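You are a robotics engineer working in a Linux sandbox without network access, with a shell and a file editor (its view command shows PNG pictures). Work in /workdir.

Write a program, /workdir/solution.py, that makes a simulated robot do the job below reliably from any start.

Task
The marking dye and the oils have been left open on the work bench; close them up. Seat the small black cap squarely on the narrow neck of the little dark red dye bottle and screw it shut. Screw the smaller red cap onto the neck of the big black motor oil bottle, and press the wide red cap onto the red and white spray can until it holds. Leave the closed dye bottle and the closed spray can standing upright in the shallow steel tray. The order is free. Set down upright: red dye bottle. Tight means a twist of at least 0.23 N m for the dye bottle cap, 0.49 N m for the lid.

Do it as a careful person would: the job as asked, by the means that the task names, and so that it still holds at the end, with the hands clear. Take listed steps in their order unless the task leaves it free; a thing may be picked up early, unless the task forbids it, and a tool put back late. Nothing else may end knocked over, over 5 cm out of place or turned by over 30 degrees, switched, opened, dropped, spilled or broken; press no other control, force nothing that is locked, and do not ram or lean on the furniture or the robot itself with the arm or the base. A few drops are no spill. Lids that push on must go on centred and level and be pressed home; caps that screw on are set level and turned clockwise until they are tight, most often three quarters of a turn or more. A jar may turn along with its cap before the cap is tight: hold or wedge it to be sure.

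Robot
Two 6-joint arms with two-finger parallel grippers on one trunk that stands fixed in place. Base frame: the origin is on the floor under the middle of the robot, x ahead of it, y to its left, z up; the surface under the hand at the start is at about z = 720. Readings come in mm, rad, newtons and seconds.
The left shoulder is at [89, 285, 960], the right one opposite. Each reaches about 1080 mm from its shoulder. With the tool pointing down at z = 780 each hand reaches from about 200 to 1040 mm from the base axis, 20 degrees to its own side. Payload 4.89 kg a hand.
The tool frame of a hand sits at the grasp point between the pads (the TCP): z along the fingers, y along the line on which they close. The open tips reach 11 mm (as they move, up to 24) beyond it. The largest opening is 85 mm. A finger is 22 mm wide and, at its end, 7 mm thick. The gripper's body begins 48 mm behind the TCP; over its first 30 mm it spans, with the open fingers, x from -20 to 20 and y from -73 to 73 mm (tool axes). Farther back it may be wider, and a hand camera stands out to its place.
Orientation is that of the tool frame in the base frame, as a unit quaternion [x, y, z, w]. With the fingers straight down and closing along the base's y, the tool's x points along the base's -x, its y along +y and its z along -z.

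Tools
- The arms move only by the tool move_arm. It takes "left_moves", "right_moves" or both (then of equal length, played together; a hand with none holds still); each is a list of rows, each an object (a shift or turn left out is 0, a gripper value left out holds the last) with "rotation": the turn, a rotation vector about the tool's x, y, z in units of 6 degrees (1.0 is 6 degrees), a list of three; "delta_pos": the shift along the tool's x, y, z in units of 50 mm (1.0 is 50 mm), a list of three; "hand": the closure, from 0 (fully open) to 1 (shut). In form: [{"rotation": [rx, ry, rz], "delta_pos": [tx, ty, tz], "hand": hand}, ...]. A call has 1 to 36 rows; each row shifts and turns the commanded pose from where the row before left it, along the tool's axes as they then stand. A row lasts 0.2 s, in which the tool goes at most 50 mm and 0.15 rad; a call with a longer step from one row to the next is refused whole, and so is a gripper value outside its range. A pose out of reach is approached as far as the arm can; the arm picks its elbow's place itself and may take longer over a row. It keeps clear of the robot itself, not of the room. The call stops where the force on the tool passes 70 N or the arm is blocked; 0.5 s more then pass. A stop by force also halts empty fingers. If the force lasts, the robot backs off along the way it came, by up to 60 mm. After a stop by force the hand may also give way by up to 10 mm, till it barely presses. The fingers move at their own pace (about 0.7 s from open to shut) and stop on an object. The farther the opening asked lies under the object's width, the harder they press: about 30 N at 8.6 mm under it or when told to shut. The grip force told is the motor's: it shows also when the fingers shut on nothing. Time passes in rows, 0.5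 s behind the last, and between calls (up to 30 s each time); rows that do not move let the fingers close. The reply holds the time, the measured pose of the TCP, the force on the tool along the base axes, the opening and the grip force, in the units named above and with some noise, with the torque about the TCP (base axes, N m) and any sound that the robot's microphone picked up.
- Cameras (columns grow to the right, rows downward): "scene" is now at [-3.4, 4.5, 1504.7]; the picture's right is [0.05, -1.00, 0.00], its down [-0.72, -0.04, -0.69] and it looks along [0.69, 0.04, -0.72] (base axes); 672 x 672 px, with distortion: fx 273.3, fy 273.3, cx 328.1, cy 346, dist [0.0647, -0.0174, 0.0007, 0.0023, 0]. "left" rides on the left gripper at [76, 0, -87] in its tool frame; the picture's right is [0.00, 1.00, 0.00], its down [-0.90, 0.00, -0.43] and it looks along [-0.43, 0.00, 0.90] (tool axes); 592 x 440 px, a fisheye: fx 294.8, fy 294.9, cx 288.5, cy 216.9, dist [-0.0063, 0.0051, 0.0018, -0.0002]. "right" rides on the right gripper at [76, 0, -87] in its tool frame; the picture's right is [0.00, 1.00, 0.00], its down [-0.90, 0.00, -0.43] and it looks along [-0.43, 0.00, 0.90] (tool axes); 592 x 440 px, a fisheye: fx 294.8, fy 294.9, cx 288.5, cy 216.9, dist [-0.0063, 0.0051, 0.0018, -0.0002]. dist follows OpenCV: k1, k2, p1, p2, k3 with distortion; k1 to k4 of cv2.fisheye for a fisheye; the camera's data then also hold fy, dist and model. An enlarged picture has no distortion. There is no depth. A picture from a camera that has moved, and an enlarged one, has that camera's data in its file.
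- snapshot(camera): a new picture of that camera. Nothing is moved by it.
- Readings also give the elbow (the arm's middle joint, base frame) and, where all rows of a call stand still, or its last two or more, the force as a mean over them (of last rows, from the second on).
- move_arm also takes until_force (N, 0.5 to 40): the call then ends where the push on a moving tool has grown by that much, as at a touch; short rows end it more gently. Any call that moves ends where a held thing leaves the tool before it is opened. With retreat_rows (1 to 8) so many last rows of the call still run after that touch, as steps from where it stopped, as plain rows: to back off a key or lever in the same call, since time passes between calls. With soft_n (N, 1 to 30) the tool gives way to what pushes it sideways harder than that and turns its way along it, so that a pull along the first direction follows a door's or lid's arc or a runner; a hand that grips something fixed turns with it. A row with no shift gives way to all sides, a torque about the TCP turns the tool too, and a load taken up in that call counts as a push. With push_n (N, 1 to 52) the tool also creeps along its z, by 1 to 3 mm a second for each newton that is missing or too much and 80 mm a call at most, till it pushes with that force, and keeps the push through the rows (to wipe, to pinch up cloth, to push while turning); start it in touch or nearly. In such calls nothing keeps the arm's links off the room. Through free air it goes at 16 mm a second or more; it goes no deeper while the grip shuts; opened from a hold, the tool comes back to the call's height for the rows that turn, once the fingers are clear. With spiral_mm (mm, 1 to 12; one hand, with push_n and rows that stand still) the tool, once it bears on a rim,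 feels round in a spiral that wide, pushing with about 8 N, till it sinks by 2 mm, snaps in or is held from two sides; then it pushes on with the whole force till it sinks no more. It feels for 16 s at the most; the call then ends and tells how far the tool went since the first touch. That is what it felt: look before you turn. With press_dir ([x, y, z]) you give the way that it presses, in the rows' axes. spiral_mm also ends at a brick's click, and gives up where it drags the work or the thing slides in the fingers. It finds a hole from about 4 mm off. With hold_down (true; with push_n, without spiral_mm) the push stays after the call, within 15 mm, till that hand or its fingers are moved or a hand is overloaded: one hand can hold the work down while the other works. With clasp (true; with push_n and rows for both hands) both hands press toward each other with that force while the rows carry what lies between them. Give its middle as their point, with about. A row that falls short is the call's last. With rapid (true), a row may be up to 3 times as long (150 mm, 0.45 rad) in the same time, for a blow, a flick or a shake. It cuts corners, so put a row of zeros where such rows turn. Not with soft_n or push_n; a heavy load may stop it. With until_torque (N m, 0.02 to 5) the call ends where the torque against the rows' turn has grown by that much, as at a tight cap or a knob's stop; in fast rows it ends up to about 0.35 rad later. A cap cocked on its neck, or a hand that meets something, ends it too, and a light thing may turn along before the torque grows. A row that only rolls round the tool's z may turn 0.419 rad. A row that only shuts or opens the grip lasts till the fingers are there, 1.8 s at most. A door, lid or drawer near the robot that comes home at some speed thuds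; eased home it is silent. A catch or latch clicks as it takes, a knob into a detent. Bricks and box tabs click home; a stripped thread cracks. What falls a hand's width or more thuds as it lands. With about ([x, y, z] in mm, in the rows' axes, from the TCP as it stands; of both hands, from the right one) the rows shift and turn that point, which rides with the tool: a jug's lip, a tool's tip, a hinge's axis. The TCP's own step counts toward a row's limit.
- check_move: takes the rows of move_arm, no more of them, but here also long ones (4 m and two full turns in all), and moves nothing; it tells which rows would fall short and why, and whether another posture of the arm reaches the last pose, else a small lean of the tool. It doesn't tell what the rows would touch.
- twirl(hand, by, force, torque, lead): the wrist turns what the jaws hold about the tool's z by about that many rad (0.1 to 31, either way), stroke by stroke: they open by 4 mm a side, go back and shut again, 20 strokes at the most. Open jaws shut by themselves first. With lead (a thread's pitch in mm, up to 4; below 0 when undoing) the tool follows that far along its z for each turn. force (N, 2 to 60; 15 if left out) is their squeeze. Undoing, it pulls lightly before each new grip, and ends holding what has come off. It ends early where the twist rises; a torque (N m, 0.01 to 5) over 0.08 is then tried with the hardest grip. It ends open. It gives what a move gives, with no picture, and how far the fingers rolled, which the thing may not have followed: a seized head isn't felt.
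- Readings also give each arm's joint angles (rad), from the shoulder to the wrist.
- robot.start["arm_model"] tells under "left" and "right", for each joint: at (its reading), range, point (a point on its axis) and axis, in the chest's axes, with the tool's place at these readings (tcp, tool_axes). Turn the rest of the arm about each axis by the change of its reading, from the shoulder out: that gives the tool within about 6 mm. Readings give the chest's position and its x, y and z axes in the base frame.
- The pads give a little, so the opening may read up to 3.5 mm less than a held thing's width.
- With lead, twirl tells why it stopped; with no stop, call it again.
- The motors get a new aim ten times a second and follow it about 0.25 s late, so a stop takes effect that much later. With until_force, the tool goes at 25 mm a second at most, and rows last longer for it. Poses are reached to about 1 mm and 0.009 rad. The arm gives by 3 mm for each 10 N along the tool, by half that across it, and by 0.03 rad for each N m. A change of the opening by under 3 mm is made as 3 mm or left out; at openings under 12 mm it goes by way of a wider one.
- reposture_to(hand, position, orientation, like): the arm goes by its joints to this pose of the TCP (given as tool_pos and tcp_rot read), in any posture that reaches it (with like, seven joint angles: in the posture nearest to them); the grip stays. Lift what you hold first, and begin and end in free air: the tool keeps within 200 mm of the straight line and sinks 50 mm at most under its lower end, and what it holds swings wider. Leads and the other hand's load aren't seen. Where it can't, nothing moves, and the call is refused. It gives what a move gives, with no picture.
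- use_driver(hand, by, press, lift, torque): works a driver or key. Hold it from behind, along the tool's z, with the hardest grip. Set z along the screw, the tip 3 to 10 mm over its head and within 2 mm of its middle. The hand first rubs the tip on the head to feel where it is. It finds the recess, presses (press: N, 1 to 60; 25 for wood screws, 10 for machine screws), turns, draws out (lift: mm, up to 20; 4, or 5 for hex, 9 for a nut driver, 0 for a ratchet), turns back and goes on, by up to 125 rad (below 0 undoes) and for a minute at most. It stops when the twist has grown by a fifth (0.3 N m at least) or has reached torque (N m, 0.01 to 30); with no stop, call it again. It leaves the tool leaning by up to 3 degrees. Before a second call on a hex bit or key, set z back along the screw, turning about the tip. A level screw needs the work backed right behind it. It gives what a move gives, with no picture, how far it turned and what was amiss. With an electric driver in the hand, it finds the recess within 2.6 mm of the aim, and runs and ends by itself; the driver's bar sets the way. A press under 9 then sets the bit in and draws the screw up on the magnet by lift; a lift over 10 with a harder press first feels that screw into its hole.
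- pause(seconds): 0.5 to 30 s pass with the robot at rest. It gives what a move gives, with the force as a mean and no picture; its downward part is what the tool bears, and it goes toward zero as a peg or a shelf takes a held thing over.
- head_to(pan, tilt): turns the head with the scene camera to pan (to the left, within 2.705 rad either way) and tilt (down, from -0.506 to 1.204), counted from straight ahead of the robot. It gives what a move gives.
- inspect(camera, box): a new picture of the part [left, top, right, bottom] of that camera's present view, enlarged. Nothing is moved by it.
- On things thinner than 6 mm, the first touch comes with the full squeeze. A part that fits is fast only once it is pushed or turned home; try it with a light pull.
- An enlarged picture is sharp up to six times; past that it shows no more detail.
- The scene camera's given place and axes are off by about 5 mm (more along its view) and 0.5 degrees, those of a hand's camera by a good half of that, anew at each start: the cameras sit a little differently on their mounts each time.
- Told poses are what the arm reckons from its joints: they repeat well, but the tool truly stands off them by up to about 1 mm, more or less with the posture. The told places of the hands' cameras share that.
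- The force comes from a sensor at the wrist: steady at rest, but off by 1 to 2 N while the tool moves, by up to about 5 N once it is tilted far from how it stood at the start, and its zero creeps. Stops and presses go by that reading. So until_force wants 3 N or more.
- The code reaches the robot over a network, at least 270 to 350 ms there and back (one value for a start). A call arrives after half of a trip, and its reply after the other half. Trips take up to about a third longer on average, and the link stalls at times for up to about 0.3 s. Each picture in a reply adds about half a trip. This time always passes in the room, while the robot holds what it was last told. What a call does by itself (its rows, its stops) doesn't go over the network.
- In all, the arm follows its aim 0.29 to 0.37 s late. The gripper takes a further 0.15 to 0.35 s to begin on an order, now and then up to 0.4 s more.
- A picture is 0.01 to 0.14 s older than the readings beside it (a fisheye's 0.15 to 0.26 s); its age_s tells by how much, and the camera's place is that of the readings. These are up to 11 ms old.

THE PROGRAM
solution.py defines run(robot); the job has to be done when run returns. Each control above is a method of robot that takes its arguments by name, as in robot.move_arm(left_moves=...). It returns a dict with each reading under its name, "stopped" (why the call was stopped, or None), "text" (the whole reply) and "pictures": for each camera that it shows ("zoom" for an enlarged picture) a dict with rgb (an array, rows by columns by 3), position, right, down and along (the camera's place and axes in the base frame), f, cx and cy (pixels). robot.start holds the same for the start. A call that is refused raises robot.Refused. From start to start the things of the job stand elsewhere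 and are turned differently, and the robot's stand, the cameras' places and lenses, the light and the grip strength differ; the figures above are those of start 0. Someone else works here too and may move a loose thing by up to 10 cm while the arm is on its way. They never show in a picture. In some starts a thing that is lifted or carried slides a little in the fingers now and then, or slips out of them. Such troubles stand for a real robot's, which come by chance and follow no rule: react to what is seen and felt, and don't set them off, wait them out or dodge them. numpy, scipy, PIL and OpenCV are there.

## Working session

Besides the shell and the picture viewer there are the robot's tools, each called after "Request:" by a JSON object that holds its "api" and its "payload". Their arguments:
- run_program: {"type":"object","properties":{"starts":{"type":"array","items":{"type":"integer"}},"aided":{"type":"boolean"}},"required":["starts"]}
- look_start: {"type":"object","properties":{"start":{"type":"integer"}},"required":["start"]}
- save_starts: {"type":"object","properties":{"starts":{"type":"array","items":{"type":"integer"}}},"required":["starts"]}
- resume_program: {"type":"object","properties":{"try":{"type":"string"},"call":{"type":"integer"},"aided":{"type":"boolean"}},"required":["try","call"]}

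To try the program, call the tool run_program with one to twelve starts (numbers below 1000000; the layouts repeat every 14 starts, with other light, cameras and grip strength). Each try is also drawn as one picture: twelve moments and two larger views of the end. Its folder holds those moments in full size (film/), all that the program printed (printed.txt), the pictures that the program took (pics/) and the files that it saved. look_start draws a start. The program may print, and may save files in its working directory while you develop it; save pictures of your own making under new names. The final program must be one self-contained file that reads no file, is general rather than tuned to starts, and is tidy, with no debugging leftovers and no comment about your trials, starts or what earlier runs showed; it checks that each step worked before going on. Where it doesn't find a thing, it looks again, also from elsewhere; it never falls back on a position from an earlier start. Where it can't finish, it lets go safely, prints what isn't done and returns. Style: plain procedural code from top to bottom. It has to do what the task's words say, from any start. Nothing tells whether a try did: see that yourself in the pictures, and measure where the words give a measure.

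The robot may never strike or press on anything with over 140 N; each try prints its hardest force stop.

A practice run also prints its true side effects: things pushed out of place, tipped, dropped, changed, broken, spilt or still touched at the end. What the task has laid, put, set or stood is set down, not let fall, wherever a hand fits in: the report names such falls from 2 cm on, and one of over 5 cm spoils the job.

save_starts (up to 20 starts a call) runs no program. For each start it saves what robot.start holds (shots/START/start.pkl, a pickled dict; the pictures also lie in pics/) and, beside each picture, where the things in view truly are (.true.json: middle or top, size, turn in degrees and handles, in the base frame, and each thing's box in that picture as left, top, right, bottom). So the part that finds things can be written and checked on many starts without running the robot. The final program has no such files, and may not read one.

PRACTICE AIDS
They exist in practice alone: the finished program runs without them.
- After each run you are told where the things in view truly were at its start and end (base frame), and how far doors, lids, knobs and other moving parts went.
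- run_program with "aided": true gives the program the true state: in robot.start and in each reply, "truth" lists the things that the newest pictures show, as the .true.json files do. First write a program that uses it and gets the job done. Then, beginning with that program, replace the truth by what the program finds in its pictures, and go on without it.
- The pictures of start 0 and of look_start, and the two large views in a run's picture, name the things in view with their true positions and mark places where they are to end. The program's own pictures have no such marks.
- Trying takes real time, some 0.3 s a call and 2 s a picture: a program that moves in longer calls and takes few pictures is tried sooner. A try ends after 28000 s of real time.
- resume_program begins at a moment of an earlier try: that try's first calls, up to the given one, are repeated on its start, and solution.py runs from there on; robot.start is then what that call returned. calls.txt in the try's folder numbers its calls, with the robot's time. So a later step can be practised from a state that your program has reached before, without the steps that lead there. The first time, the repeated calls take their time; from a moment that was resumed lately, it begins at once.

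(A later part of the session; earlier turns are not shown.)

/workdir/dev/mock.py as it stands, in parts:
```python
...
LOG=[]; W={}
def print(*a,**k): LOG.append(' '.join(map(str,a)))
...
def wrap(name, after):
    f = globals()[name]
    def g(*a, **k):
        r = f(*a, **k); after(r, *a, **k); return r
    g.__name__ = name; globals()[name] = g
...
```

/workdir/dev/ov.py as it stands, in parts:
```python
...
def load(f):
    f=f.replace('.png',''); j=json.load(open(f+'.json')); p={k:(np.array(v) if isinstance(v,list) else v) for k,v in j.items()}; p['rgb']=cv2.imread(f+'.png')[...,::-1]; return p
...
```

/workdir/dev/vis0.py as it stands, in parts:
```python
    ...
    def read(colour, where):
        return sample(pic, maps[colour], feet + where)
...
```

View /workdir/runs/034_start103/film.png

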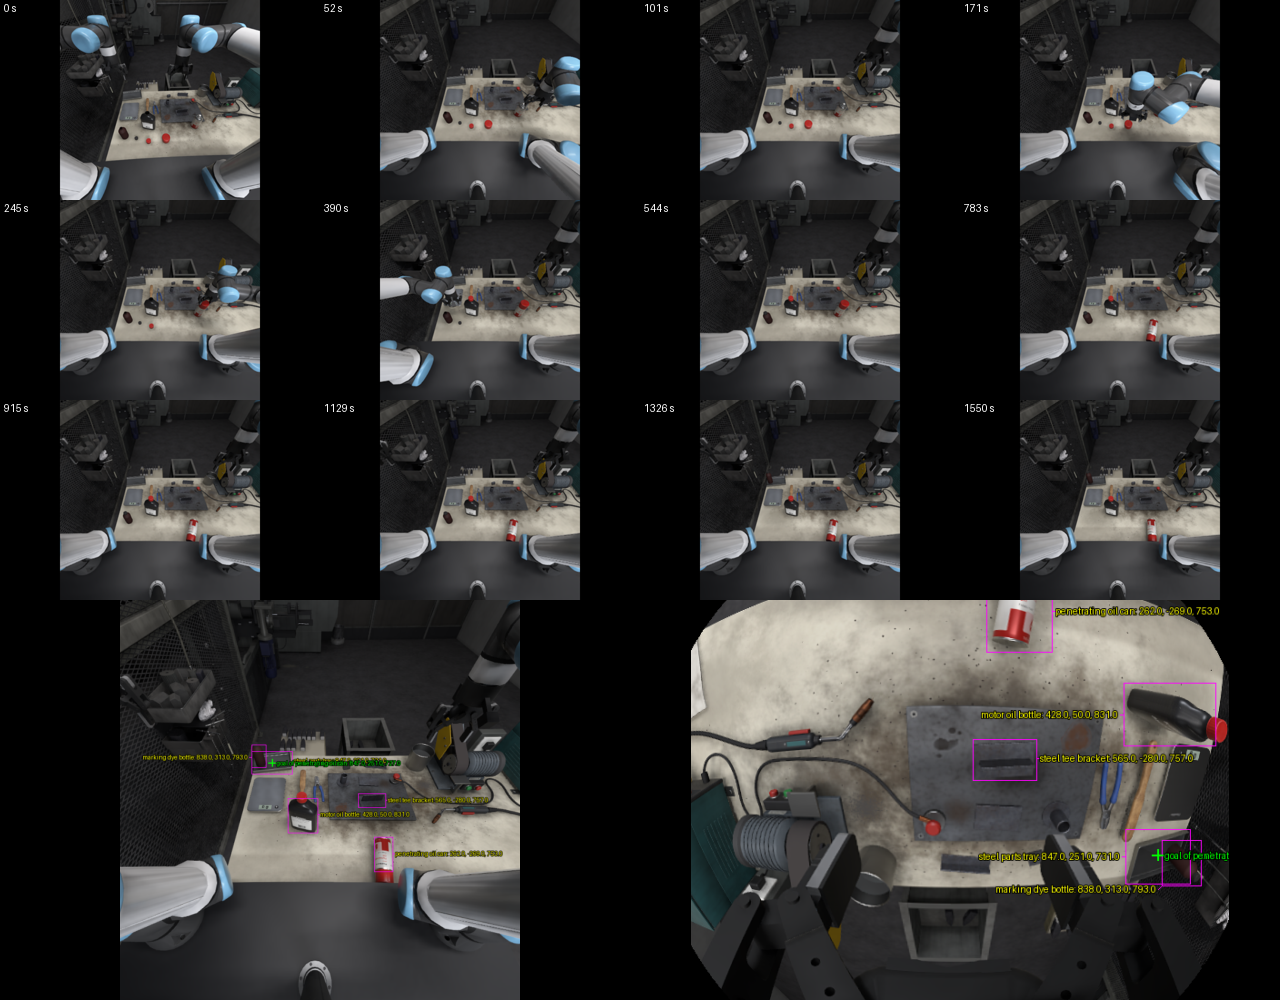

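```bash
cd /workdir; for d in runs/034_*; do echo "== $d $(tail -1 $d/calls.txt)"; cat $d/printed.txt | cut -c1-170; done; grep -l "LEFT\|left the tool" runs/0[23]*/log.txt; grep -h "LEFT\|SLID\|slid down\|slipped" runs/032*/log.txt runs/033*/log.txt | cut -c1-170 | head -70
```

```text
== runs/034_start100 773 1458.2 s move_arm
stand_in_tray: the can has slid down in the fingers
stand_in_tray: the can has slid down in the fingers
stand_in_tray: the can has slid down in the fingers
stand_in_tray: the can has slid down in the fingers
stand_in_tray: the can has slid down in the fingers
stand_in_tray: the can has slid down in the fingers
Not done: stand the spray can in the tray
stand_in_tray: the dye has slid down in the fingers
stand_in_tray: the dye has slid down in the fingers
== runs/034_start101 498 980.5 s move_arm
== runs/034_start102 542 1062.0 s move_arm
== runs/034_start103 886 1549.8 s move_arm
stand_in_tray: the left hand was stopped: stopped in row 13 (left hand): the held thing left the tool; the commanded pose is now the measured one
stand_in_tray: the can is not where it was
stand_in_tray: the can is not where it was
stand_in_tray: the can is not where it was
stand_in_tray: the can is not where it was
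stand_in_tray: the can is not where it was
Not done: stand the spray can in the tray
screw_tight: the oil was missed
== runs/034_start104 703 1369.7 s move_arm
stand_in_tray: the can has slid down in the fingers
stand_in_tray: the can has slid down in the fingers
stand_in_tray: the can has slid down in the fingers
stand_in_tray: the can has slid down in the fingers
stand_in_tray: the can has slid down in the fingers
stand_in_tray: the can has slid down in the fingers
Not done: stand the spray can in the tray
== runs/034_start105 537 952.8 s move_arm
== runs/034_start106 549 1057.3 s move_arm
stand_in_tray: the can has slid down in the fingers
== runs/034_start107 493 939.7 s move_arm
== runs/034_start108 646 1163.2 s move_arm
measure: the oil cap could not be measured
measure: the can cap could not be measured
== runs/034_start109 530 979.3 s move_arm
== runs/034_start110 537 1046.5 s move_arm
put_cap_on: the left hand was stopped: stopped in row 10 (left hand): the held thing left the tool; the commanded pose is now the measured one
== runs/034_start111 564 1077.8 s move_arm
runs/026_start32/log.txt
runs/033_start68/log.txt
 382 SLID dye cap [ 0.8  0.2 -4.4] tilt 1 l [351.7 151.2 962.5  39.8  -0.3] F[ 0.1 -0.8 -0.7] w27.3 g35
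 411 SLID dye cap [-0.8  0.1 -2.9] tilt 1 l [ 294.8  101.2  885.6 -139.9    0.3] F[-0.1 -1.1 -0.4] w27.3 g35
 524 SLID can [3.5 0.5 2.3] tilt 1 l [ 793.4  253.1 1132.8    5.   -60.6] F[ 0.4 -0.6 -3.6] w65.1 g33
 527 SLID can [ 5.9 -0.9  3.4] tilt 2 l [816.1 150.6 956.6 -40.3 -60.5] F[ 0.2 -0.5 -1.7] w65.1 g33
 722 SLID dye [28.9 -0.1 31.2] tilt 0 l [287.   96.9 843.2  60.3 -44.5] F[ 0.1  0.1 -1.8] w53.8 g34
 723 PRINT stand_in_tray: the dye has slid down by 39 mm in the fingers
 267 SLID can cap [ 0.4  0.4 -5.1] tilt 0 r [ 358.5 -117.5  887.2   -0.1    0.1] F[-1.1 -4.3 19.5] w65.9 g32
 362 SLID oil cap [-0.9  0.2 -2.6] tilt 0 l [ 342.8   72.7 1009.9   -0.4    6.7] F[-0.3 -0.4 -0.8] w39.2 g32
 812 SLID dye [3.3 0.  3. ] tilt 2 l [ 331.9  242.3  859.2 -100.2  -45.1] F[-0.3  0.  -5.1] w54.1 g33
 220 SLID can cap [ 1.1  0.6 -5.2] tilt 0 r [ 326.7 -180.6  888.3   -0.1   -0.3] F[-1.6 -3.3 19.9] w65.9 g35
 216 SLID can cap [-1.3  0.3 -4.1] tilt 0 r [ 260.3 -250.   889.3  170.2    0.2] F[-1.5 -2.9 21.6] w65.9 g32
 240 SLID can cap [-1.6  0.2 -3.2] tilt 0 r [ 408.9 -265.9  891.2  -30.3   -7.4] F[-2.5 -1.7 21.1] w65.2 g29
 242 SLID can cap [-1.  -0.2 -2.6] tilt 0 r [ 380.2 -105.   891.3  189.9    0.1] F[-0.8  0.  -2. ] w65.9 g36
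 319 SLID oil cap [ 0.4 -0.3 -3.8] tilt 8 l [ 244.6   43.7 1045.1 -169.7    0.2] F[ 0.6  0.7 -0.6] w38.6 g38
 327 SLID oil cap [-0.9  0.4 -4.8] tilt 3 l [ 318.7   55.6 1005.2    9.5   -6.6] F[-0.3  0.6 -0.1] w38.6 g38
 554 SLID can [-2.9  0.2  1.7] tilt 1 l [ 383.3 -100.2  928.6   49.9   61.8] F[ 3.2 -0.4 -3.6] w65.1 g37
 201 SLID can cap [-0.   0.2 -6.1] tilt 0 r [ 310.8 -222.1  885.7  160.    -0.6] F[-0.9 -1.7 19.3] w66.0 g36
 218 SLID can cap [-0.9  0.2 -5.3] tilt 0 r [ 415.6 -371.4  887.7  129.7    0.2] F[-2.9 -1.6 20.4] w65.7 g26
 247 SLID can cap [-0.8  0.3 -4.5] tilt 0 r [ 402.5 -253.1  889.1  140.3    0.8] F[-1.9  1.5 21.1] w65.7 g37
 338 SLID oil cap [ 0.8 -0.2 -5.1] tilt 0 r [ 593.7  -20.9 1004.  -120.    -0.1] F[-0.2  0.1  0. ] w38.9 g37
 569 SLID can [ 2.9 -0.9 -5. ] tilt 0 l [ 413.8 -248.6  832.5  -39.8  -60.3] F[ 1.2 -3.6  2.9] w65.7 g37
1153 SLID dye [3.5 0.2 2.3] tilt 2 l [951.6 151.1 922.9  10.  -45.1] F[ 0.  -0.7 -1.2] w54.1 g34
 608 SLID can [42.7 -0.4 30.2] tilt 4 l [ 355.7 -125.9  891.    79.6  -60. ] F[-2.8 -0.9 -2. ] w66.0 g39
 610 PRINT stand_in_tray: the can has slid down in the fingers
 957 SLID dye [11.5 -0.1 11.2] tilt 0 l [ 327.   240.   813.8 -100.1  -45. ] F[ 0.5 -0.2 -1.7] w54.1 g39
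 958 PRINT stand_in_tray: the dye has slid down in the fingers
1048 SLID dye [2.7 0.7 1.9] tilt 2 l [708.8 266.8 921.9 -19.6 -44.9] F[ 0.1  0.9 -3.8] w54.1 g39
 184 SLID can cap [ 0.4  0.2 -2.9] tilt 0 r [358.9 -90.4 761.5 -10.2   0. ] F[-0.2  0.5  0. ] w62.5 g7
 337 SLID can cap [ 0.9 -0.1 -5. ] tilt 0 r [ 414.2 -101.9  888.4    0.2   -0.3] F[-2.  -0.3 19.5] w65.9 g29
 739 SLID can [2.8 0.1 0.9] tilt 0 l [ 407.6 -107.3  936.4   60.2  -59.6] F[-1.2 -3.6 -4.4] w65.5 g29
 753 SLID can [ 7.2 -0.1  0.8] tilt 1 l [904.2 101.  954.   30.2 -59.8] F[-2.   0.1 -5.5] w65.1 g27
1127 LEFT stopped in row 5 (left hand): the held thing left the tool; the commanded pose is now the measured o
1127 SLID dye [46.4 12.4 81.2] tilt 0 l [313.6 263.9 889.1  50.2 -44.7] F[-1.3 -1.8 -2. ] w5.7 g2
1237 SLID dye [ 5.5 -0.   4.4] tilt 3 l [875.1 210.9 924.1 -10.1 -45. ] F[-1.7  3.8 -5.2] w54.0 g26
```

```bash
cd /workdir; cat dev/pic.py; echo ----; cat dev/mont.py; echo ----; cat dev/fault.py; echo; echo ----; cat dev/mock.py; ls runs/034_start110/pics | head -20; cat runs/034_start110/pics/$(ls runs/034_start110/pics | grep zoom.json | head -1)
```

```text
# pic.py run time... -> names of the zoom pictures taken nearest those times
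import sys,glob
d=sys.argv[1]; T=[float(l.split()[1]) for l in open(d+'/calls.txt') if 'inspect' in l]; F=sorted(glob.glob(d+'/pics/*_zoom.png'),key=lambda f:int(f.split('/')[-1].split('_')[0]))
assert len(T)==len(F),(len(T),len(F))
for t in map(float,sys.argv[2:]): print(F[min(range(len(T)),key=lambda i:abs(T[i]-t))])
----
import sys, cv2, numpy as np
# usage: mont.py out cols size gamma files...
out,cols,size,g=sys.argv[1],int(sys.argv[2]),int(sys.argv[3]),float(sys.argv[4])
ims=[]
for f in sys.argv[5:]:
    im=cv2.imread(f); h,w=im.shape[:2]; s=size/max(h,w)
    im=cv2.resize(im,(int(w*s),int(h*s)),interpolation=cv2.INTER_AREA)
    im=(255*(im/255.)**g).astype(np.uint8)
    c=np.zeros((size,size,3),np.uint8); c[:im.shape[0],:im.shape[1]]=im
    cv2.putText(c,'/'.join(f.split('/')[-3:]).replace('pics/','').replace('.png','')[-28:],(4,14),0,0.45,(0,255,255),1); ims.append(c)
while len(ims)%cols: ims.append(np.zeros_like(ims[0]))
cv2.imwrite(out,np.vstack([np.hstack(ims[i:i+cols]) for i in range(0,len(ims),cols)]))
----


# ---- dev: make believe that things were moved, by corrupting the remembered places
DONE = set()
def shove(tag, name, lo, hi):
    if tag in DONE: return
    DONE.add(tag)
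    rng = np.random.default_rng(int(abs(state['robot'].start['left_tool_pos'][0]) * 10) + len(DONE))
    P = state['places']
    for _ in range(200):
        a = rng.uniform(0, 6.28); d = rng.uniform(lo, hi) * np.array([np.cos(a), np.sin(a)]); q = P[name][:2] + d
        if name == 'tray' or (200 < q[0] < 480 and q[1] < 320 and all(prism_distance(np.array([*q, 720.]), P[k], BULK[k][0]) > BULK[name][0][1] + 25 for k in P if k != name)): break
    P[name][:2] = q; log('FAULT', tag, name, d)
def before(name, f):
    g0 = globals()[name]
    def g(*a, **k):
        f(*a, **k); return g0(*a, **k)
    g.__name__ = name; globals()[name] = g
before('pick_cap', lambda h, c: c != 'oil cap' and shove('pick ' + c, c, 35, 100))
before('seat_cap', lambda h, g, v: shove('seat ' + v, v, 35, 100))
_ts = tray_spot
def tray_spot(name):
    spot = _ts(name)
    if 'tray' + name not in DONE and name == 'dye':
        DONE.add('tray' + name); yaw = np.radians(state['places']['tray'][2]); n = np.array([-np.sin(yaw), np.cos(yaw), 0])
        spot = spot - 58 * n * np.sign(n @ [1, 0.3, 0]); log('FAULT tray', spot)
    return spot
_measure = measure
def measure(hand, name):
    _measure(hand, name)
    if name in state['closed']: shove('after measure ' + name, name, 15, 45)

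----
# kinematic stand-in: runs the job's planning without the simulator
import sys, json, time, traceback, builtins
src=''.join(open(f).read() for f in ('src/a_head.py','src/b_arm.py','src/c_move.py','src/d_see.py','src/e_look.py','src/f_job.py'))
exec(compile(src,'sol','exec'))
def key_of(t):
    if t['name'] == 'lid': return 'can cap' if max(t['size']) > 60 else 'oil cap'
    return {'dye bottle cap':'dye cap','marking dye bottle':'dye','motor oil bottle':'oil','steel parts tray':'tray','penetrating oil can':'can'}.get(t['name'])
CAPS={0:(471,150),1:(230,145),3:(225,100),4:(294,100),5:(328,150),7:(368,150),8:(246,150),9:(309,100),10:(314,50),12:(330,196)}
CAPS.update({int(k):v for k,v in json.load(open('dev/caps.json')).items()})
def layout(s):
    P={}
    for t in json.load(open(f'shots/{s}/pics/000_scene.true.json'))['things']:
        k=key_of(t)
        if k: P[k]=np.array([*t['centre'][:2],t['yaw']],float)
    x,y=CAPS[s%14]
    P.update({'dye cap':np.array([x,y,0.]),'oil cap':np.array([x-30,y-100,0.]),'can cap':np.array([x-20,y-240,0.])})
    return P
class Mock:
    class Refused(Exception): pass
    def __init__(s):
        s.p={h:np.array(PARKED[h][:3]) for h in SIDE}; s.R={h:tool_axes(np.array(PARKED[h])) for h in SIDE}; s.w={h:85. for h in SIDE}; s.t=0; s.n=0; s.start=s.reply()
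    def reply(s):
        s.n+=1
        r={'stopped':None,'text':'','time_s':s.t,'pictures':{'scene':{}}}
        for h in SIDE: r.update({h+'_tool_pos':s.p[h].copy(),h+'_tcp_rot':Rotation.from_matrix(s.R[h]).as_quat(),h+'_gripper_width':s.w[h],h+'_ft_force':[0,0,0],h+'_torque':[0,0,9.0*(W.get('turn',0)>265)],h+'_grip_force':0})
        return r
    def move_arm(s,**k):
        for h in SIDE:
            for row in k.get(h+'_moves',[]):
                d=50*np.array(row.get('delta_pos',[0,0,0.])); w=6*np.array(row.get('rotation',[0,0,0.]))
                assert np.linalg.norm(d)<=50 and np.linalg.norm(w)<=8.6,(d,w)
                s.p[h]=s.p[h]+s.R[h]@d; s.R[h]=s.R[h]@Rotation.from_rotvec(w,degrees=True).as_matrix(); s.t+=0.2
                if 'hand' in row: s.w[h]=85*(1-row['hand'])
        s.t+=1
        return s.reply()
    def check_move(s,**k): return {'text':''}
    def head_to(s,**k): return s.reply()
    def snapshot(s,**k): return s.reply()
    def pause(s,seconds): s.t+=seconds; return s.reply()
LOG=[]; W={}
def print(*a,**k): LOG.append(' '.join(map(str,a)))
def zoom(camera,point,spread): state['robot'].t+=1; return {}
def find(picture,look,spots,reach=32):
    n=look.replace('closed ','')
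    if n in W and np.abs(np.array(spots)-W[n][:2]).max(axis=1).min()<reach+6: return 0.9,W[n].copy()
    return 0.1,np.array([*spots[0],0.])
def centre_of_rings(picture,look,place): return place
def is_gripping(hand,name): set_opening(hand,WIDTH[name]); return True
def press_home(hand,free): return True
def holds_in_pull(hand,free): return True
def confirm(hand,name): pass
def red_strip(*a): pass
def slide_in(*a): return 0
def locate_tray(): view_from('left', foot_of('tray', 22), (15, 0, -15), 330.0)
def wrap(name, after):
    f = globals()[name]
    def g(*a, **k):
        r = f(*a, **k); after(r, *a, **k); return r
    g.__name__ = name; globals()[name] = g
wrap('note_grip',lambda r,h,n:(W.pop(n),LOG.append('%s%.0f/%.0f'%(h[0],r['tilt'],r['height']) if 'cap' not in n else '%s%.0f'%(h[0],r['tilt']))))
wrap('leave_standing',lambda r,h,g:W.update({g['name']:state['places'][g['name']].copy()}))
wrap('move_aside',lambda r,*a:LOG.append('aside'))
wrap('workable_plan',lambda r,v:W.update(turn=0))
wrap('turn_until_tight',lambda r,h,v,f,stroke,sl:LOG.append('%s %s/%d'%(v,h[0],stroke)))
feel0=feel
def feel(hand,goal,force,step=4.0):
    if force==4.0: feel0(hand,raised(goal,20),force,step); return True
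    feel0(hand,goal,force,step); return False
roll0=roll
def roll(hand,by,pace,**o):
    by=min(by,max(1,270-W['turn'])); W['turn']+=by; return roll0(hand,by,pace)[0],W['turn']>260
def trial(P):
    W.clear(); W.update({k:v.copy() for k,v in P.items()}); m=Mock(); state.clear(); LOG.clear(); t=time.time()
    run(m); res='FAIL' if any('Not done' in l for l in LOG) else 'ok'
    return '%s %s sim %.0f calls %d cpu %.0f'%(res,LOG,m.t,m.n,time.time()-t)
def shaken(s):
    P=layout(s%14)
    if s<14: return P,''
    rng=np.random.default_rng(s); n=rng.choice(['dye','can','dye cap','oil cap','can cap','dye','can','oil']); x0=P['oil cap'][0]
    for i in range(200):
        a=rng.uniform(0,6.28); q=P[n]+[*(rng.uniform(40,100)*np.array([np.cos(a),np.sin(a)])),0]
        r=BULK[n][0][1]
        if q[0]<max(x0-20,200) or q[0]>max(P[k][0] for k in('dye','can','oil'))+30 or q[1]>330: continue
        if all(prism_distance(np.array([*q[:2],720.]),P[k],BULK[k][0])>r+25 for k in P if k!=n): P[n]=q; return P,'%s->%s'%(n,q[:2].round())
    return P,'same'
if __name__=='__main__':
    for s in (range(*map(int,sys.argv[1].split(':'))) if ':' in sys.argv[1] else map(int,sys.argv[1:])):
        P,note=shaken(s); builtins.print(s,note,trial(P),flush=True)
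000_left.json
000_left.png
000_right.json
000_right.png
000_scene.json
000_scene.png
002_scene.json
002_scene.png
008_zoom.json
008_zoom.png
009_zoom.json
009_zoom.png
017_zoom.json
017_zoom.png
021_zoom.json
021_zoom.png
031_zoom.json
031_zoom.png
035_zoom.json
035_zoom.png
{"position": [-11.2, 0.1, 1493.5], "right": [0.0014, -1.0, 0.0], "down": [-0.8128, -0.0012, -0.5826], "along": [0.5826, 0.0008, -0.8128], "f": 590.8, "cx": 324.8, "cy": 292.5, "age_s": 0.094}
```

```bash
cd /workdir; cat > dev/zl.py <<'E'
# lists the zoom pictures of a run with time and camera place
import sys,glob,json,numpy as np
d=sys.argv[1]; t0,t1=map(float,sys.argv[2:4])
T=[float(l.split()[1]) for l in open(d+'/calls.txt') if 'inspect' in l]; F=sorted(glob.glob(d+'/pics/*_zoom.png'),key=lambda f:int(f.split('/')[-1].split('_')[0]))
for t,f in zip(T,F):
    if t0<=t<=t1:
        j=json.load(open(f[:-4]+'.json')); print('%.0f'%t,f.split('/')[-1][:-9],np.round(j['position']).astype(int),np.round(j['along'],2),'yaw %.0f'%np.degrees(np.arctan2(-j['right'][0],j['right'][1])))
E
python dev/zl.py runs/034_start110 200 560; echo; python dev/zl.py runs/034_start108 0 260
```

```text
207 128 [ 412 -102 1070] [ 0.43  0.08 -0.9 ] yaw 10
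267 161 [ -11    0 1494] [ 0.58  0.   -0.81] yaw -180
268 162 [ -11    0 1494] [ 0.58  0.   -0.81] yaw -180
278 170 [299  96 933] [ 0.15  0.4  -0.9 ] yaw 70
289 175 [300  96 933] [-0.14 -0.41 -0.9 ] yaw -110
296 179 [262 162 903] [ 0.21 -0.37 -0.9 ] yaw -60
317 192 [ 423   53 1134] [ 0.22 -0.37 -0.9 ] yaw -60
324 196 [ 423   53 1134] [-0.21  0.37 -0.9 ] yaw 120
374 225 [ -11    0 1494] [ 0.58  0.   -0.81] yaw -180
375 226 [ -11    0 1494] [ 0.58  0.   -0.81] yaw -180
384 234 [329 196 924] [ 0.43 -0.   -0.9 ] yaw -0
395 238 [330 196 925] [-0.43 -0.   -0.9 ] yaw 180
409 244 [312  98 883] [ 0.11  0.63 -0.77] yaw 80
434 258 [ -11    0 1494] [ 0.58  0.   -0.81] yaw -180
435 259 [ -11    0 1494] [ 0.58  0.   -0.81] yaw -180
442 265 [338 229 924] [ 0.4   0.15 -0.9 ] yaw 20
454 270 [338 230 925] [-0.4  -0.16 -0.9 ] yaw -160
460 277 [334 224 924] [-0.4  -0.15 -0.9 ] yaw -160
471 281 [334 225 925] [ 0.4   0.14 -0.91] yaw 20
479 286 [353 116 870] [-0.13  0.72 -0.68] yaw 100
500 298 [ 318  268 1049] [-0.08  0.42 -0.9 ] yaw 100
509 302 [ 317  267 1050] [ 0.08 -0.42 -0.9 ] yaw -80

8 008 [ -11    0 1494] [ 0.58  0.   -0.81] yaw -180
15 009 [ -11    0 1494] [ 0.58  0.   -0.81] yaw -180
23 017 [ 330  -40 1132] [ 0.43  0.   -0.9 ] yaw -0
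27 024 [ 344  -49 1131] [ 0.43 -0.01 -0.9 ] yaw -0
34 028 [ 345  -49 1132] [-0.43  0.   -0.9 ] yaw -180
41 035 [ 401 -364 1071] [-0.37  0.22 -0.9 ] yaw 150
45 042 [ 419 -368 1071] [-0.37  0.22 -0.9 ] yaw 150
54 046 [ 419 -369 1071] [ 0.37 -0.21 -0.91] yaw -30
58 052 [ 408 -374 1071] [ 0.38 -0.22 -0.9 ] yaw -30
67 057 [ 410 -376 1071] [-0.37  0.22 -0.9 ] yaw 150
80 067 [ 278  159 1050] [ 0.43  0.   -0.9 ] yaw 0
84 074 [ 291  159 1049] [ 0.43 -0.   -0.9 ] yaw 0
93 078 [ 291  158 1050] [-0.43 -0.   -0.9 ] yaw -180
110 088 [271 -48 930] [-0.22  0.38 -0.9 ] yaw 120
115 095 [ 290  -49 1081] [-0.22  0.37 -0.9 ] yaw 120
123 099 [ 289  -50 1080] [ 0.21 -0.37 -0.9 ] yaw -60
127 105 [ 276  -50 1081] [ 0.21 -0.37 -0.9 ] yaw -60
136 109 [ 277  -51 1081] [-0.21  0.37 -0.9 ] yaw 120
143 115 [ 282 -186  955] [-0.33  0.28 -0.9 ] yaw 140
148 122 [ 299 -188  956] [-0.37  0.21 -0.9 ] yaw 150
159 127 [ 299 -189  956] [ 0.37 -0.21 -0.91] yaw -30
163 133 [ 287 -194  956] [ 0.37 -0.22 -0.9 ] yaw -30
174 138 [ 289 -194  955] [-0.38  0.21 -0.9 ] yaw 150
189 147 [299  52 994] [ 0.37  0.22 -0.9 ] yaw 30
193 154 [312  50 925] [ 0.38  0.21 -0.9 ] yaw 30
204 159 [314  49 925] [-0.38 -0.22 -0.9 ] yaw -150
217 167 [ 345  220 1301] [ 0.01 -0.   -1.  ] yaw 0
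228 177 [ 298 -186  955] [ 0.42 -0.08 -0.9 ] yaw -10
239 182 [ 298 -188  955] [-0.42  0.08 -0.9 ] yaw 170
246 186 [ 343 -249  918] [-0.28  0.33 -0.9 ] yaw 130
```

```bash
cd /workdir; python dev/t7.py; python dev/mock.py 0:14:1 2>&1 | cut -c1-220
```

```text
can  -60   0 | closed can  10 0.17 (at0 0.05) can   2 0.28 (at0 0.25) | strip 0 0.2 at0 0.2
can  -60   8 | closed can  24 0.24 (at0 0.06) can  10 0.24 (at0 0.21) | strip 8 7.3 at0 23.0
can  -60  16 | closed can  32 0.31 (at0 0.06) can  10 0.17 (at0 0.10) | strip 15 7.9 at0 42.6
can  -60  28 | closed can  30 0.36 (at0 0.03) can  30 0.24 (at0 0.10) | strip 27 7.4 at0 46.9
can  -60  40 | closed can  40 0.59 (at0 0.02) can  36 0.18 (at0 0.12) | strip 39 7.8 at0 67.0
can  -70   0 | closed can  10 0.14 (at0 0.09) can  -6 0.23 (at0 0.22) | strip 1 0.0 at0 2.9
can  -70   8 | closed can  14 0.21 (at0 0.07) can   8 0.22 (at0 0.18) | strip 9 6.0 at0 26.4
can  -70  16 | closed can  28 0.34 (at0 0.07) can  14 0.19 (at0 0.11) | strip 17 7.2 at0 44.9
can  -70  28 | closed can  34 0.35 (at0 0.06) can  20 0.12 (at0 0.07) | strip 27 13.1 at0 50.1
can  -70  40 | closed can  30 0.44 (at0 0.03) can   0 0.10 (at0 0.10) | strip 39 19.4 at0 72.6
can   62   0 | closed can   2 0.32 (at0 0.17) can  -6 0.00 (at0 0.00) | strip 1 0.0 at0 0.0
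can   62   8 | closed can  10 0.50 (at0 0.14) can  -6 0.00 (at0 0.00) | strip 13 0.3 at0 5.5
can   62  16 | closed can  20 0.53 (at0 0.09) can  -6 0.00 (at0 0.00) | strip 24 0.6 at0 14.3
can   62  28 | closed can  32 0.36 (at0 0.03) can  18 0.00 (at0 0.00) | strip 22 0.8 at0 11.5
can   62  40 | closed can  46 0.66 (at0 0.04) can  -6 0.04 (at0 0.00) | strip 39 0.4 at0 26.8
dye  -45   0 | closed dye  12 0.46 (at0 0.22) | strip 0 0.1 at0 0.1
dye  -45   8 | closed dye  16 0.62 (at0 0.22) | strip 8 1.5 at0 11.1
dye  -45  16 | closed dye  24 0.62 (at0 0.08) | strip 15 2.4 at0 23.3
dye  -45  28 | closed dye  30 0.57 (at0 0.05) | strip 27 5.6 at0 30.4
dye  -45  40 | closed dye  44 0.57 (at0 0.06) | strip 38 6.1 at0 37.0
dye  -60   0 | closed dye   2 0.58 (at0 0.56) | strip 0 0.2 at0 0.2
dye  -60   8 | closed dye   8 0.59 (at0 0.31) | strip 7 1.5 at0 13.3
dye  -60  16 | closed dye  16 0.63 (at0 0.15) | strip 14 2.2 at0 25.6
dye  -60  28 | closed dye  28 0.63 (at0 0.06) | strip 27 3.9 at0 36.6
dye  -60  40 | closed dye  42 0.57 (at0 0.06) | strip 37 5.7 at0 46.1
dye   45   0 | closed dye   2 0.46 (at0 0.45) | strip 1 0.0 at0 0.0
dye   45   8 | closed dye  10 0.55 (at0 0.26) | strip 7 1.4 at0 4.8
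dye   45  16 | closed dye  18 0.60 (at0 0.08) | strip 17 0.3 at0 14.1
dye   45  28 | closed dye  34 0.64 (at0 0.04) | strip 35 0.3 at0 31.7
dye   45  40 | closed dye  50 0.78 (at0 0.02) | strip 41 0.3 at0 37.5
dye   62   0 | closed dye  -6 0.47 (at0 0.43) | strip 0 0.0 at0 0.0
dye   62   8 | closed dye   2 0.50 (at0 0.44) | strip 2 4.1 at0 4.6
dye   62  16 | closed dye  12 0.52 (at0 0.20) | strip 3 5.2 at0 6.0
dye   62  28 | closed dye  26 0.52 (at0 0.10) | strip 30 8.8 at0 31.2
dye   62  40 | closed dye  38 0.56 (at0 0.09) | strip 31 9.1 at0 32.5
0  ok ['r0', 'r0', 'l0', 'l-60/112', 'r-45/79', 'aside', 'dye r/100', 'l-45/79', 'oil l/280'] sim 842 calls 278 cpu 16
1  ok ['r0', 'l7', 'l0', 'l-60/112', 'dye l/50', 'l-45/79', 'oil l/280'] sim 795 calls 264 cpu 8
2  ok ['r0', 'r0', 'l0', 'l62/103', 'dye l/100', 'l-45/79', 'oil r/280'] sim 758 calls 246 cpu 8
3  ok ['r0', 'r-14', 'l0', 'l-60/112', 'dye l/100', 'l-45/79', 'oil l/280'] sim 777 calls 251 cpu 8
4  ok ['r-7', 'l0', 'l0', 'r-60/112', 'aside', 'l-60/112', 'dye l/100', 'l-45/79', 'oil l/280'] sim 840 calls 278 cpu 14
5  ok ['r0', 'l0', 'l0', 'l-60/112', 'dye l/50', 'l-45/79', 'oil l/280'] sim 795 calls 265 cpu 8
6  ok ['r0', 'l-7', 'l0', 'l-60/112', 'dye l/100', 'l-45/79', 'oil r/280'] sim 755 calls 244 cpu 11
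7  ok ['r-14', 'r0', 'l0', 'l-60/112', 'dye l/100', 'l-45/79', 'oil l/280'] sim 756 calls 248 cpu 8
8  ok ['r0', 'r0', 'l14', 'l-60/112', 'dye l/100', 'l-45/79', 'oil r/280'] sim 762 calls 249 cpu 9
9  ok ['r-0', 'r0', 'l0', 'l-60/112', 'dye l/100', 'l-45/79', 'oil l/280'] sim 761 calls 247 cpu 8
10  ok ['r0', 'r-14', 'l-22', 'l-60/112', 'dye l/100', 'l-45/79', 'oil l/280'] sim 763 calls 248 cpu 10
11  ok ['r-0', 'r-7', 'l0', 'l-60/112', 'dye l/100', 'l-45/79', 'oil l/280'] sim 751 calls 244 cpu 7
12  ok ['r0', 'l0', 'l-14', 'l-60/112', 'dye l/100', 'l-45/79', 'oil l/280'] sim 776 calls 248 cpu 10
13  ok ['r0', 'l0', 'l-7', 'l-60/112', 'dye r/50', 'l-45/79', 'oil l/280'] sim 780 calls 260 cpu 11
```

```bash
cd /workdir; cp -r src dev/old/src_035pre; nproc; sed -i "s/^CARRIES = .*/CARRIES = {'dye': ((74, -45), (86, -60)), 'can': ((108, -60), (112, -70))}/" src/a_head.py; grep -n CARRIES src/*.py; (timeout 550 python dev/mock.py 0:40:2 > /tmp/m0.txt 2>&1 & timeout 550 python dev/mock.py 1:40:2 > /tmp/m1.txt 2>&1; wait); sort -n /tmp/m0.txt /tmp/m1.txt | cut -c1-230
```

```text
2
src/a_head.py:33:CARRIES = {'dye': ((74, -45), (86, -60)), 'can': ((108, -60), (112, -70))}
src/f_job.py:305:    best, other_pose = (-np.inf, *CARRIES[name][0], 0.0), PARKED[OTHER[hand]]
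src/f_job.py:306:    for rank, (height, tilt) in enumerate(CARRIES[name]):
src/f_job.py:394:    grips = [grip_at(fan(foot_of(name, height), [tilt], (0, 0, 7))[0], name) for height, tilt in CARRIES[name][:2]]
0  ok ['r0', 'r0', 'l0', 'l-60/112', 'r-45/79', 'aside', 'dye r/100', 'l-45/79', 'oil l/280'] sim 842 calls 278 cpu 12
1  ok ['r0', 'l7', 'l0', 'l-60/112', 'dye l/50', 'l-45/79', 'oil l/280'] sim 795 calls 264 cpu 7
2  ok ['r0', 'r0', 'l0', 'l-60/112', 'dye l/100', 'l-45/79', 'oil r/280'] sim 751 calls 245 cpu 6
3  ok ['r0', 'r-14', 'l0', 'l-60/112', 'dye l/100', 'l-45/79', 'oil l/280'] sim 777 calls 251 cpu 8
4  ok ['r-7', 'l0', 'l0', 'r-60/112', 'aside', 'l-60/112', 'dye l/100', 'l-45/79', 'oil l/280'] sim 840 calls 278 cpu 10
5  ok ['r0', 'l0', 'l0', 'l-60/112', 'dye l/50', 'l-45/79', 'oil l/280'] sim 795 calls 265 cpu 6
6  ok ['r0', 'l-7', 'l0', 'l-60/112', 'dye l/100', 'l-45/79', 'oil r/280'] sim 755 calls 244 cpu 8
7  ok ['r-14', 'r0', 'l0', 'l-60/112', 'dye l/100', 'l-45/79', 'oil l/280'] sim 756 calls 248 cpu 7
8  ok ['r0', 'r0', 'l14', 'l-60/112', 'dye l/100', 'l-45/79', 'oil r/280'] sim 762 calls 249 cpu 7
9  ok ['r-0', 'r0', 'l0', 'l-60/112', 'dye l/100', 'l-45/79', 'oil l/280'] sim 761 calls 247 cpu 7
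10  ok ['r0', 'r-14', 'l-22', 'l-60/112', 'dye l/100', 'l-45/79', 'oil l/280'] sim 763 calls 248 cpu 7
11  ok ['r-0', 'r-7', 'l0', 'l-60/112', 'dye l/100', 'l-45/79', 'oil l/280'] sim 751 calls 244 cpu 7
12  ok ['r0', 'l0', 'l-14', 'l-60/112', 'dye l/100', 'l-45/79', 'oil l/280'] sim 776 calls 248 cpu 7
13  ok ['r0', 'l0', 'l-7', 'l-60/112', 'dye r/50', 'l-45/79', 'oil l/280'] sim 780 calls 260 cpu 8
14 can->[ 452. -314.] ok ['r0', 'r0', 'l0', 'l-70/114', 'r-45/79', 'aside', 'dye r/100', 'l-45/79', 'oil l/280'] sim 843 calls 278 cpu 12
15 oil->[365.  16.] ok ['r0', 'l0', 'l-0', 'l-60/112', 'dye l/100', 'l-45/79', 'oil l/280'] sim 780 calls 250 cpu 7
16 can cap->[ 229. -136.] ok ['r0', 'r0', 'l0', 'l-60/112', 'dye l/100', 'l-45/79', 'oil r/280'] sim 745 calls 244 cpu 7
17 dye->[332. 165.] ok ['r0', 'r-14', 'l0', 'l-60/112', 'dye l/100', 'l-45/79', 'oil l/280'] sim 774 calls 250 cpu 6
18 oil->[ 419. -104.] ok ['r0', 'r0', 'l0', 'l-60/112', 'dye l/100', 'l-45/79', 'oil l/280'] sim 758 calls 248 cpu 8
19 can cap->[ 358. -115.] ok ['r0', 'l0', 'l0', 'l-60/112', 'dye l/50', 'l-45/79', 'oil l/280'] sim 795 calls 265 cpu 7
20 oil->[361.  77.] ok ['r0', 'l0', 'l0', 'l-60/112', 'dye l/100', 'l-45/79', 'oil l/280'] sim 770 calls 248 cpu 9
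21 dye cap->[434. 191.] ok ['r-14', 'r0', 'l0', 'l-60/112', 'dye l/100', 'l-45/79', 'oil l/280'] sim 758 calls 248 cpu 8
22 can->[ 324. -179.] ok ['r7', 'r0', 'l14', 'l-60/112', 'dye l/100', 'l-45/79', 'oil r/280'] sim 748 calls 245 cpu 8
23 dye->[358. 178.] ok ['r-0', 'r0', 'l7', 'l-60/112', 'dye l/100', 'l-45/79', 'oil l/280'] sim 764 calls 247 cpu 8
24 oil cap->[ 267. -103.] ok ['r0', 'r-14', 'l-22', 'l-60/112', 'dye l/100', 'l-45/79', 'oil l/280'] sim 759 calls 247 cpu 7
25 can cap->[333. -60.] ok ['r0', 'r-7', 'l0', 'l-60/112', 'dye l/100', 'l-45/79', 'oil l/280'] sim 757 calls 246 cpu 7
26 can->[417. -58.] ok ['r-0', 'l0', 'l-14', 'l-60/112', 'dye l/100', 'l-45/79', 'oil l/280'] sim 776 calls 248 cpu 7
27 dye->[301. 270.] ok ['r0', 'l0', 'l-22', 'l-60/112', 'dye l/100', 'l-45/79', 'oil l/280'] sim 768 calls 247 cpu 9
28 dye->[578. 248.] ok ['r0', 'r0', 'l0', 'l-60/112', 'r-45/79', 'aside', 'dye r/100', 'l-45/79', 'oil l/280'] sim 839 calls 279 cpu 10
29 oil->[336. 120.] ok ['r0', 'l0', 'l0', 'l-60/112', 'dye r/50', 'l-45/79', 'oil l/280'] sim 791 calls 264 cpu 6
30 dye->[294. 293.] ok ['r0', 'r0', 'l0', 'l-60/112', 'dye l/100', 'l-45/79', 'oil r/280'] sim 745 calls 243 cpu 6
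31 can cap->[ 247. -129.] ok ['r-0', 'r-14', 'l0', 'l-60/112', 'dye l/100', 'l-45/79', 'oil l/280'] sim 771 calls 249 cpu 6
32 oil->[ 401. -110.] ok ['r0', 'r0', 'l0', 'l-60/112', 'dye l/100', 'l-45/79', 'oil l/280'] sim 761 calls 249 cpu 6
33 oil->[426. 124.] ok ['r0', 'l0', 'l-7', 'l-60/112', 'dye r/50', 'l-45/79', 'oil l/280'] sim 797 calls 264 cpu 5
34 dye->[306. 249.] ok ['r0', 'l-7', 'l-0', 'l-60/112', 'dye l/100', 'l-45/79', 'oil r/280'] sim 753 calls 247 cpu 7
35 dye->[329. 252.] ok ['r-14', 'r0', 'l0', 'l-60/112', 'dye l/100', 'l-45/79', 'oil l/280'] sim 758 calls 248 cpu 6
36 oil cap->[255.  11.] ok ['r0', 'r0', 'l14', 'l-60/112', 'dye l/100', 'l-45/79', 'oil r/280'] sim 763 calls 249 cpu 6
37 can->[ 314. -243.] ok ['r0', 'r0', 'l0', 'l-60/112', 'dye l/100', 'l-45/79', 'oil l/280'] sim 760 calls 247 cpu 6
38 can->[ 415. -288.] ok ['r0', 'r-14', 'l-22', 'l-60/112', 'dye l/100', 'l-45/79', 'oil l/280'] sim 761 calls 248 cpu 6
39 oil->[462.  76.] ok ['r0', 'l-0', 'l-14', 'l-60/112', 'l-45/79', 'aside', 'dye l/100', 'l-45/79', 'oil l/280'] sim 845 calls 276 cpu 9
```

```bash
cd /workdir; python - <<'E'
s=open('dev/mock.py').read()
s=s.replace("wrap('move_aside'","wrap('go_to_best',lambda r,h,st,gaps,cost=0.0,load=():len(st)>2 and LOG.append('g%.0f'%[g for g,p in zip(gaps,st[0]) if np.allclose(p,r[0])][0]))\nwrap('move_aside'")
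open('dev/mock.py','w').write(s)
E
(python dev/mock.py 0:14:2 > /tmp/m0.txt 2>&1 & python dev/mock.py 1:14:2 > /tmp/m1.txt 2>&1; wait); sort -n /tmp/m0.txt /tmp/m1.txt | tr -d "'," | cut -c1-200; python - <<'E'
import json
for s in range(14):
    T=json.load(open(f'/workdir/shots/{s}/pics/000_scene.true.json'))['things']
    print(s,'; '.join('%s %d,%d'%(t['name'].split()[-2][:5] if ' ' in t['name'] else t['name'],*t['centre'][:2]) for t in T if 'centre' in t))
E
```

```text
0  ok [g25 r0 g25 r0 g25 l0 g25 l-60/112 g25 g25 r-45/79 g25 aside dye r/100 g25 l-45/79 g25 oil l/280] sim 842 calls 278 cpu 10
1  ok [g25 r0 g24 l7 g25 l0 g25 l-60/112 g25 dye l/50 g25 l-45/79 g25 oil l/280] sim 795 calls 264 cpu 6
2  ok [g25 r0 g25 r0 g25 l0 g14 l-60/112 g25 dye l/100 g25 l-45/79 g25 oil r/280] sim 751 calls 245 cpu 7
3  ok [g22 r0 g22 r-14 g8 l0 g16 l-60/112 g25 dye l/100 g25 l-45/79 g25 oil l/280] sim 777 calls 251 cpu 6
4  ok [g25 r-7 g25 l0 g25 l0 g25 r-60/112 g25 aside g25 l-60/112 g25 dye l/100 g25 l-45/79 g25 oil l/280] sim 840 calls 278 cpu 12
5  ok [g25 r0 g25 l0 g23 l0 g25 l-60/112 g25 dye l/50 g25 l-45/79 g25 oil l/280] sim 795 calls 265 cpu 7
6  ok [g25 r0 g16 l-7 g22 l0 g25 l-60/112 g25 dye l/100 g25 l-45/79 g25 oil r/280] sim 755 calls 244 cpu 9
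7  ok [g25 r-14 g25 r0 g25 l0 g25 l-60/112 g24 dye l/100 g25 l-45/79 g25 oil l/280] sim 756 calls 248 cpu 8
8  ok [g25 r0 g25 r0 g14 l14 g24 l-60/112 g25 dye l/100 g25 l-45/79 g25 oil r/280] sim 762 calls 249 cpu 8
9  ok [g25 r-0 g25 r0 g25 l0 g25 l-60/112 g25 dye l/100 g25 l-45/79 g25 oil l/280] sim 761 calls 247 cpu 8
10  ok [g25 r0 g7 r-14 g12 l-22 g14 l-60/112 g25 dye l/100 g25 l-45/79 g25 oil l/280] sim 763 calls 248 cpu 6
11  ok [g23 r-0 g25 r-7 g25 l0 g25 l-60/112 g25 dye l/100 g25 l-45/79 g25 oil l/280] sim 751 calls 244 cpu 7
12  ok [g25 r0 g24 l0 g24 l-14 g25 l-60/112 g25 dye l/100 g25 l-45/79 g18 oil l/280] sim 776 calls 248 cpu 7
13  ok [g25 r0 g25 l0 g4 l-7 g25 l-60/112 g25 dye r/50 g25 l-45/79 g25 oil l/280] sim 780 calls 260 cpu 8
0 dye 514,305; parts 956,210; oil 594,-20; oil 402,-253; dress 980,650; bench 751,240; tare 665,185; tee 953,504; tin 965,662; tee 715,-280; lid 451,-90; dress 1065,605; greas 965,662; tee 1030,494
1 dye 332,238; parts 715,205; oil 341,72; oil 358,-118; dress 765,525; dress 780,600; dress 865,555; tin 765,612; greas 765,612; sandi 945,522; pipe 640,-200; tee 753,454; sandi 940,615; tee 830,444; pliers 552,-28; cotto 935,520
2 dye 335,273; parts 799,208; oil 365,-15; oil 326,-181; dress 765,575; dress 780,650; dress 865,605; tin 765,662; sandi 945,572; tee 753,504; tee 830,494; pipe 640,-150; cotto 935,571; tee 515,-280; tee 898,498; pliers 589,-23
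3 dye 293,103; parts 797,202; oil 362,-115; oil 259,-250; tee 565,-330; bench 505,190; earth 698,-476; tare 419,135; base 695,-335; wire 530,15; pipe 690,-200; drive 700,-715; pliers 547,-73; iron 825,-400
4 dye 380,252; parts 863,234; oil 377,-145; oil 410,-267; tee 615,-330; earth 748,-476; base 745,-335; dress 865,525; pipe 740,-200; drive 750,-715; iron 875,-400; steel 860,-230; bench 574,190
5 dye 352,244; parts 847,251; oil 428,49; oil 422,-363; tare 522,185; bench 608,240; tee 565,-280; pipe 690,-150; bottl 328,150; wire 633,65; pliers 650,-23
6 dye 268,288; parts 827,184; oil 320,57; oil 380,-105; pliers 572,-23; wire 555,65; bench 530,240; tare 444,185
7 dye 264,204; parts 878,250; oil 455,-84; oil 383,-218; tee 615,-280; earth 748,-426; base 745,-285; tare 562,185; pipe 740,-150; bench 648,240; bottl 368,150; drive 750,-665; iron 875,-350; steel 860,-180
8 dye 312,133; parts 831,167; oil 388,-51; oil 310,-222; tee 565,-280; tare 440,185; bench 526,240; wire 551,65; base 695,-285; pipe 690,-150; earth 698,-426; pliers 568,-23
9 dye 388,215; parts 844,160; oil 412,-117; oil 228,-239; tee 565,-330; base 695,-335; pipe 690,-200; earth 698,-476; steel 810,-230; tare 503,135; bench 589,190; dress 815,525; iron 825,-400; pliers 631,-73
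10 dye 293,159; parts 830,156; oil 349,-44; oil 415,-371; tee 565,-380; base 695,-385; earth 698,-526; pipe 690,-250; tare 508,85; iron 825,-450; drive 700,-765; steel 810,-280
11 dye 464,227; parts 968,115; oil 449,-20; oil 388,-198; tare 571,185; lid 357,-90
12 dye 318,268; parts 898,152; oil 424,53; oil 413,-102; dress 865,575; bench 610,286; tare 524,231; pliers 652,23; pipe 740,-150; tee 615,-280; wire 635,111; dress 880,650; lid 310,-44; tee 853,504; tin 865,662; base 745,-285
13 dye 263,187; parts 900,184; oil 409,84; oil 466,-104; tee 615,-330; pipe 740,-200; pliers 652,-25; base 745,-335; tare 524,183; bench 610,238; wire 635,63
```

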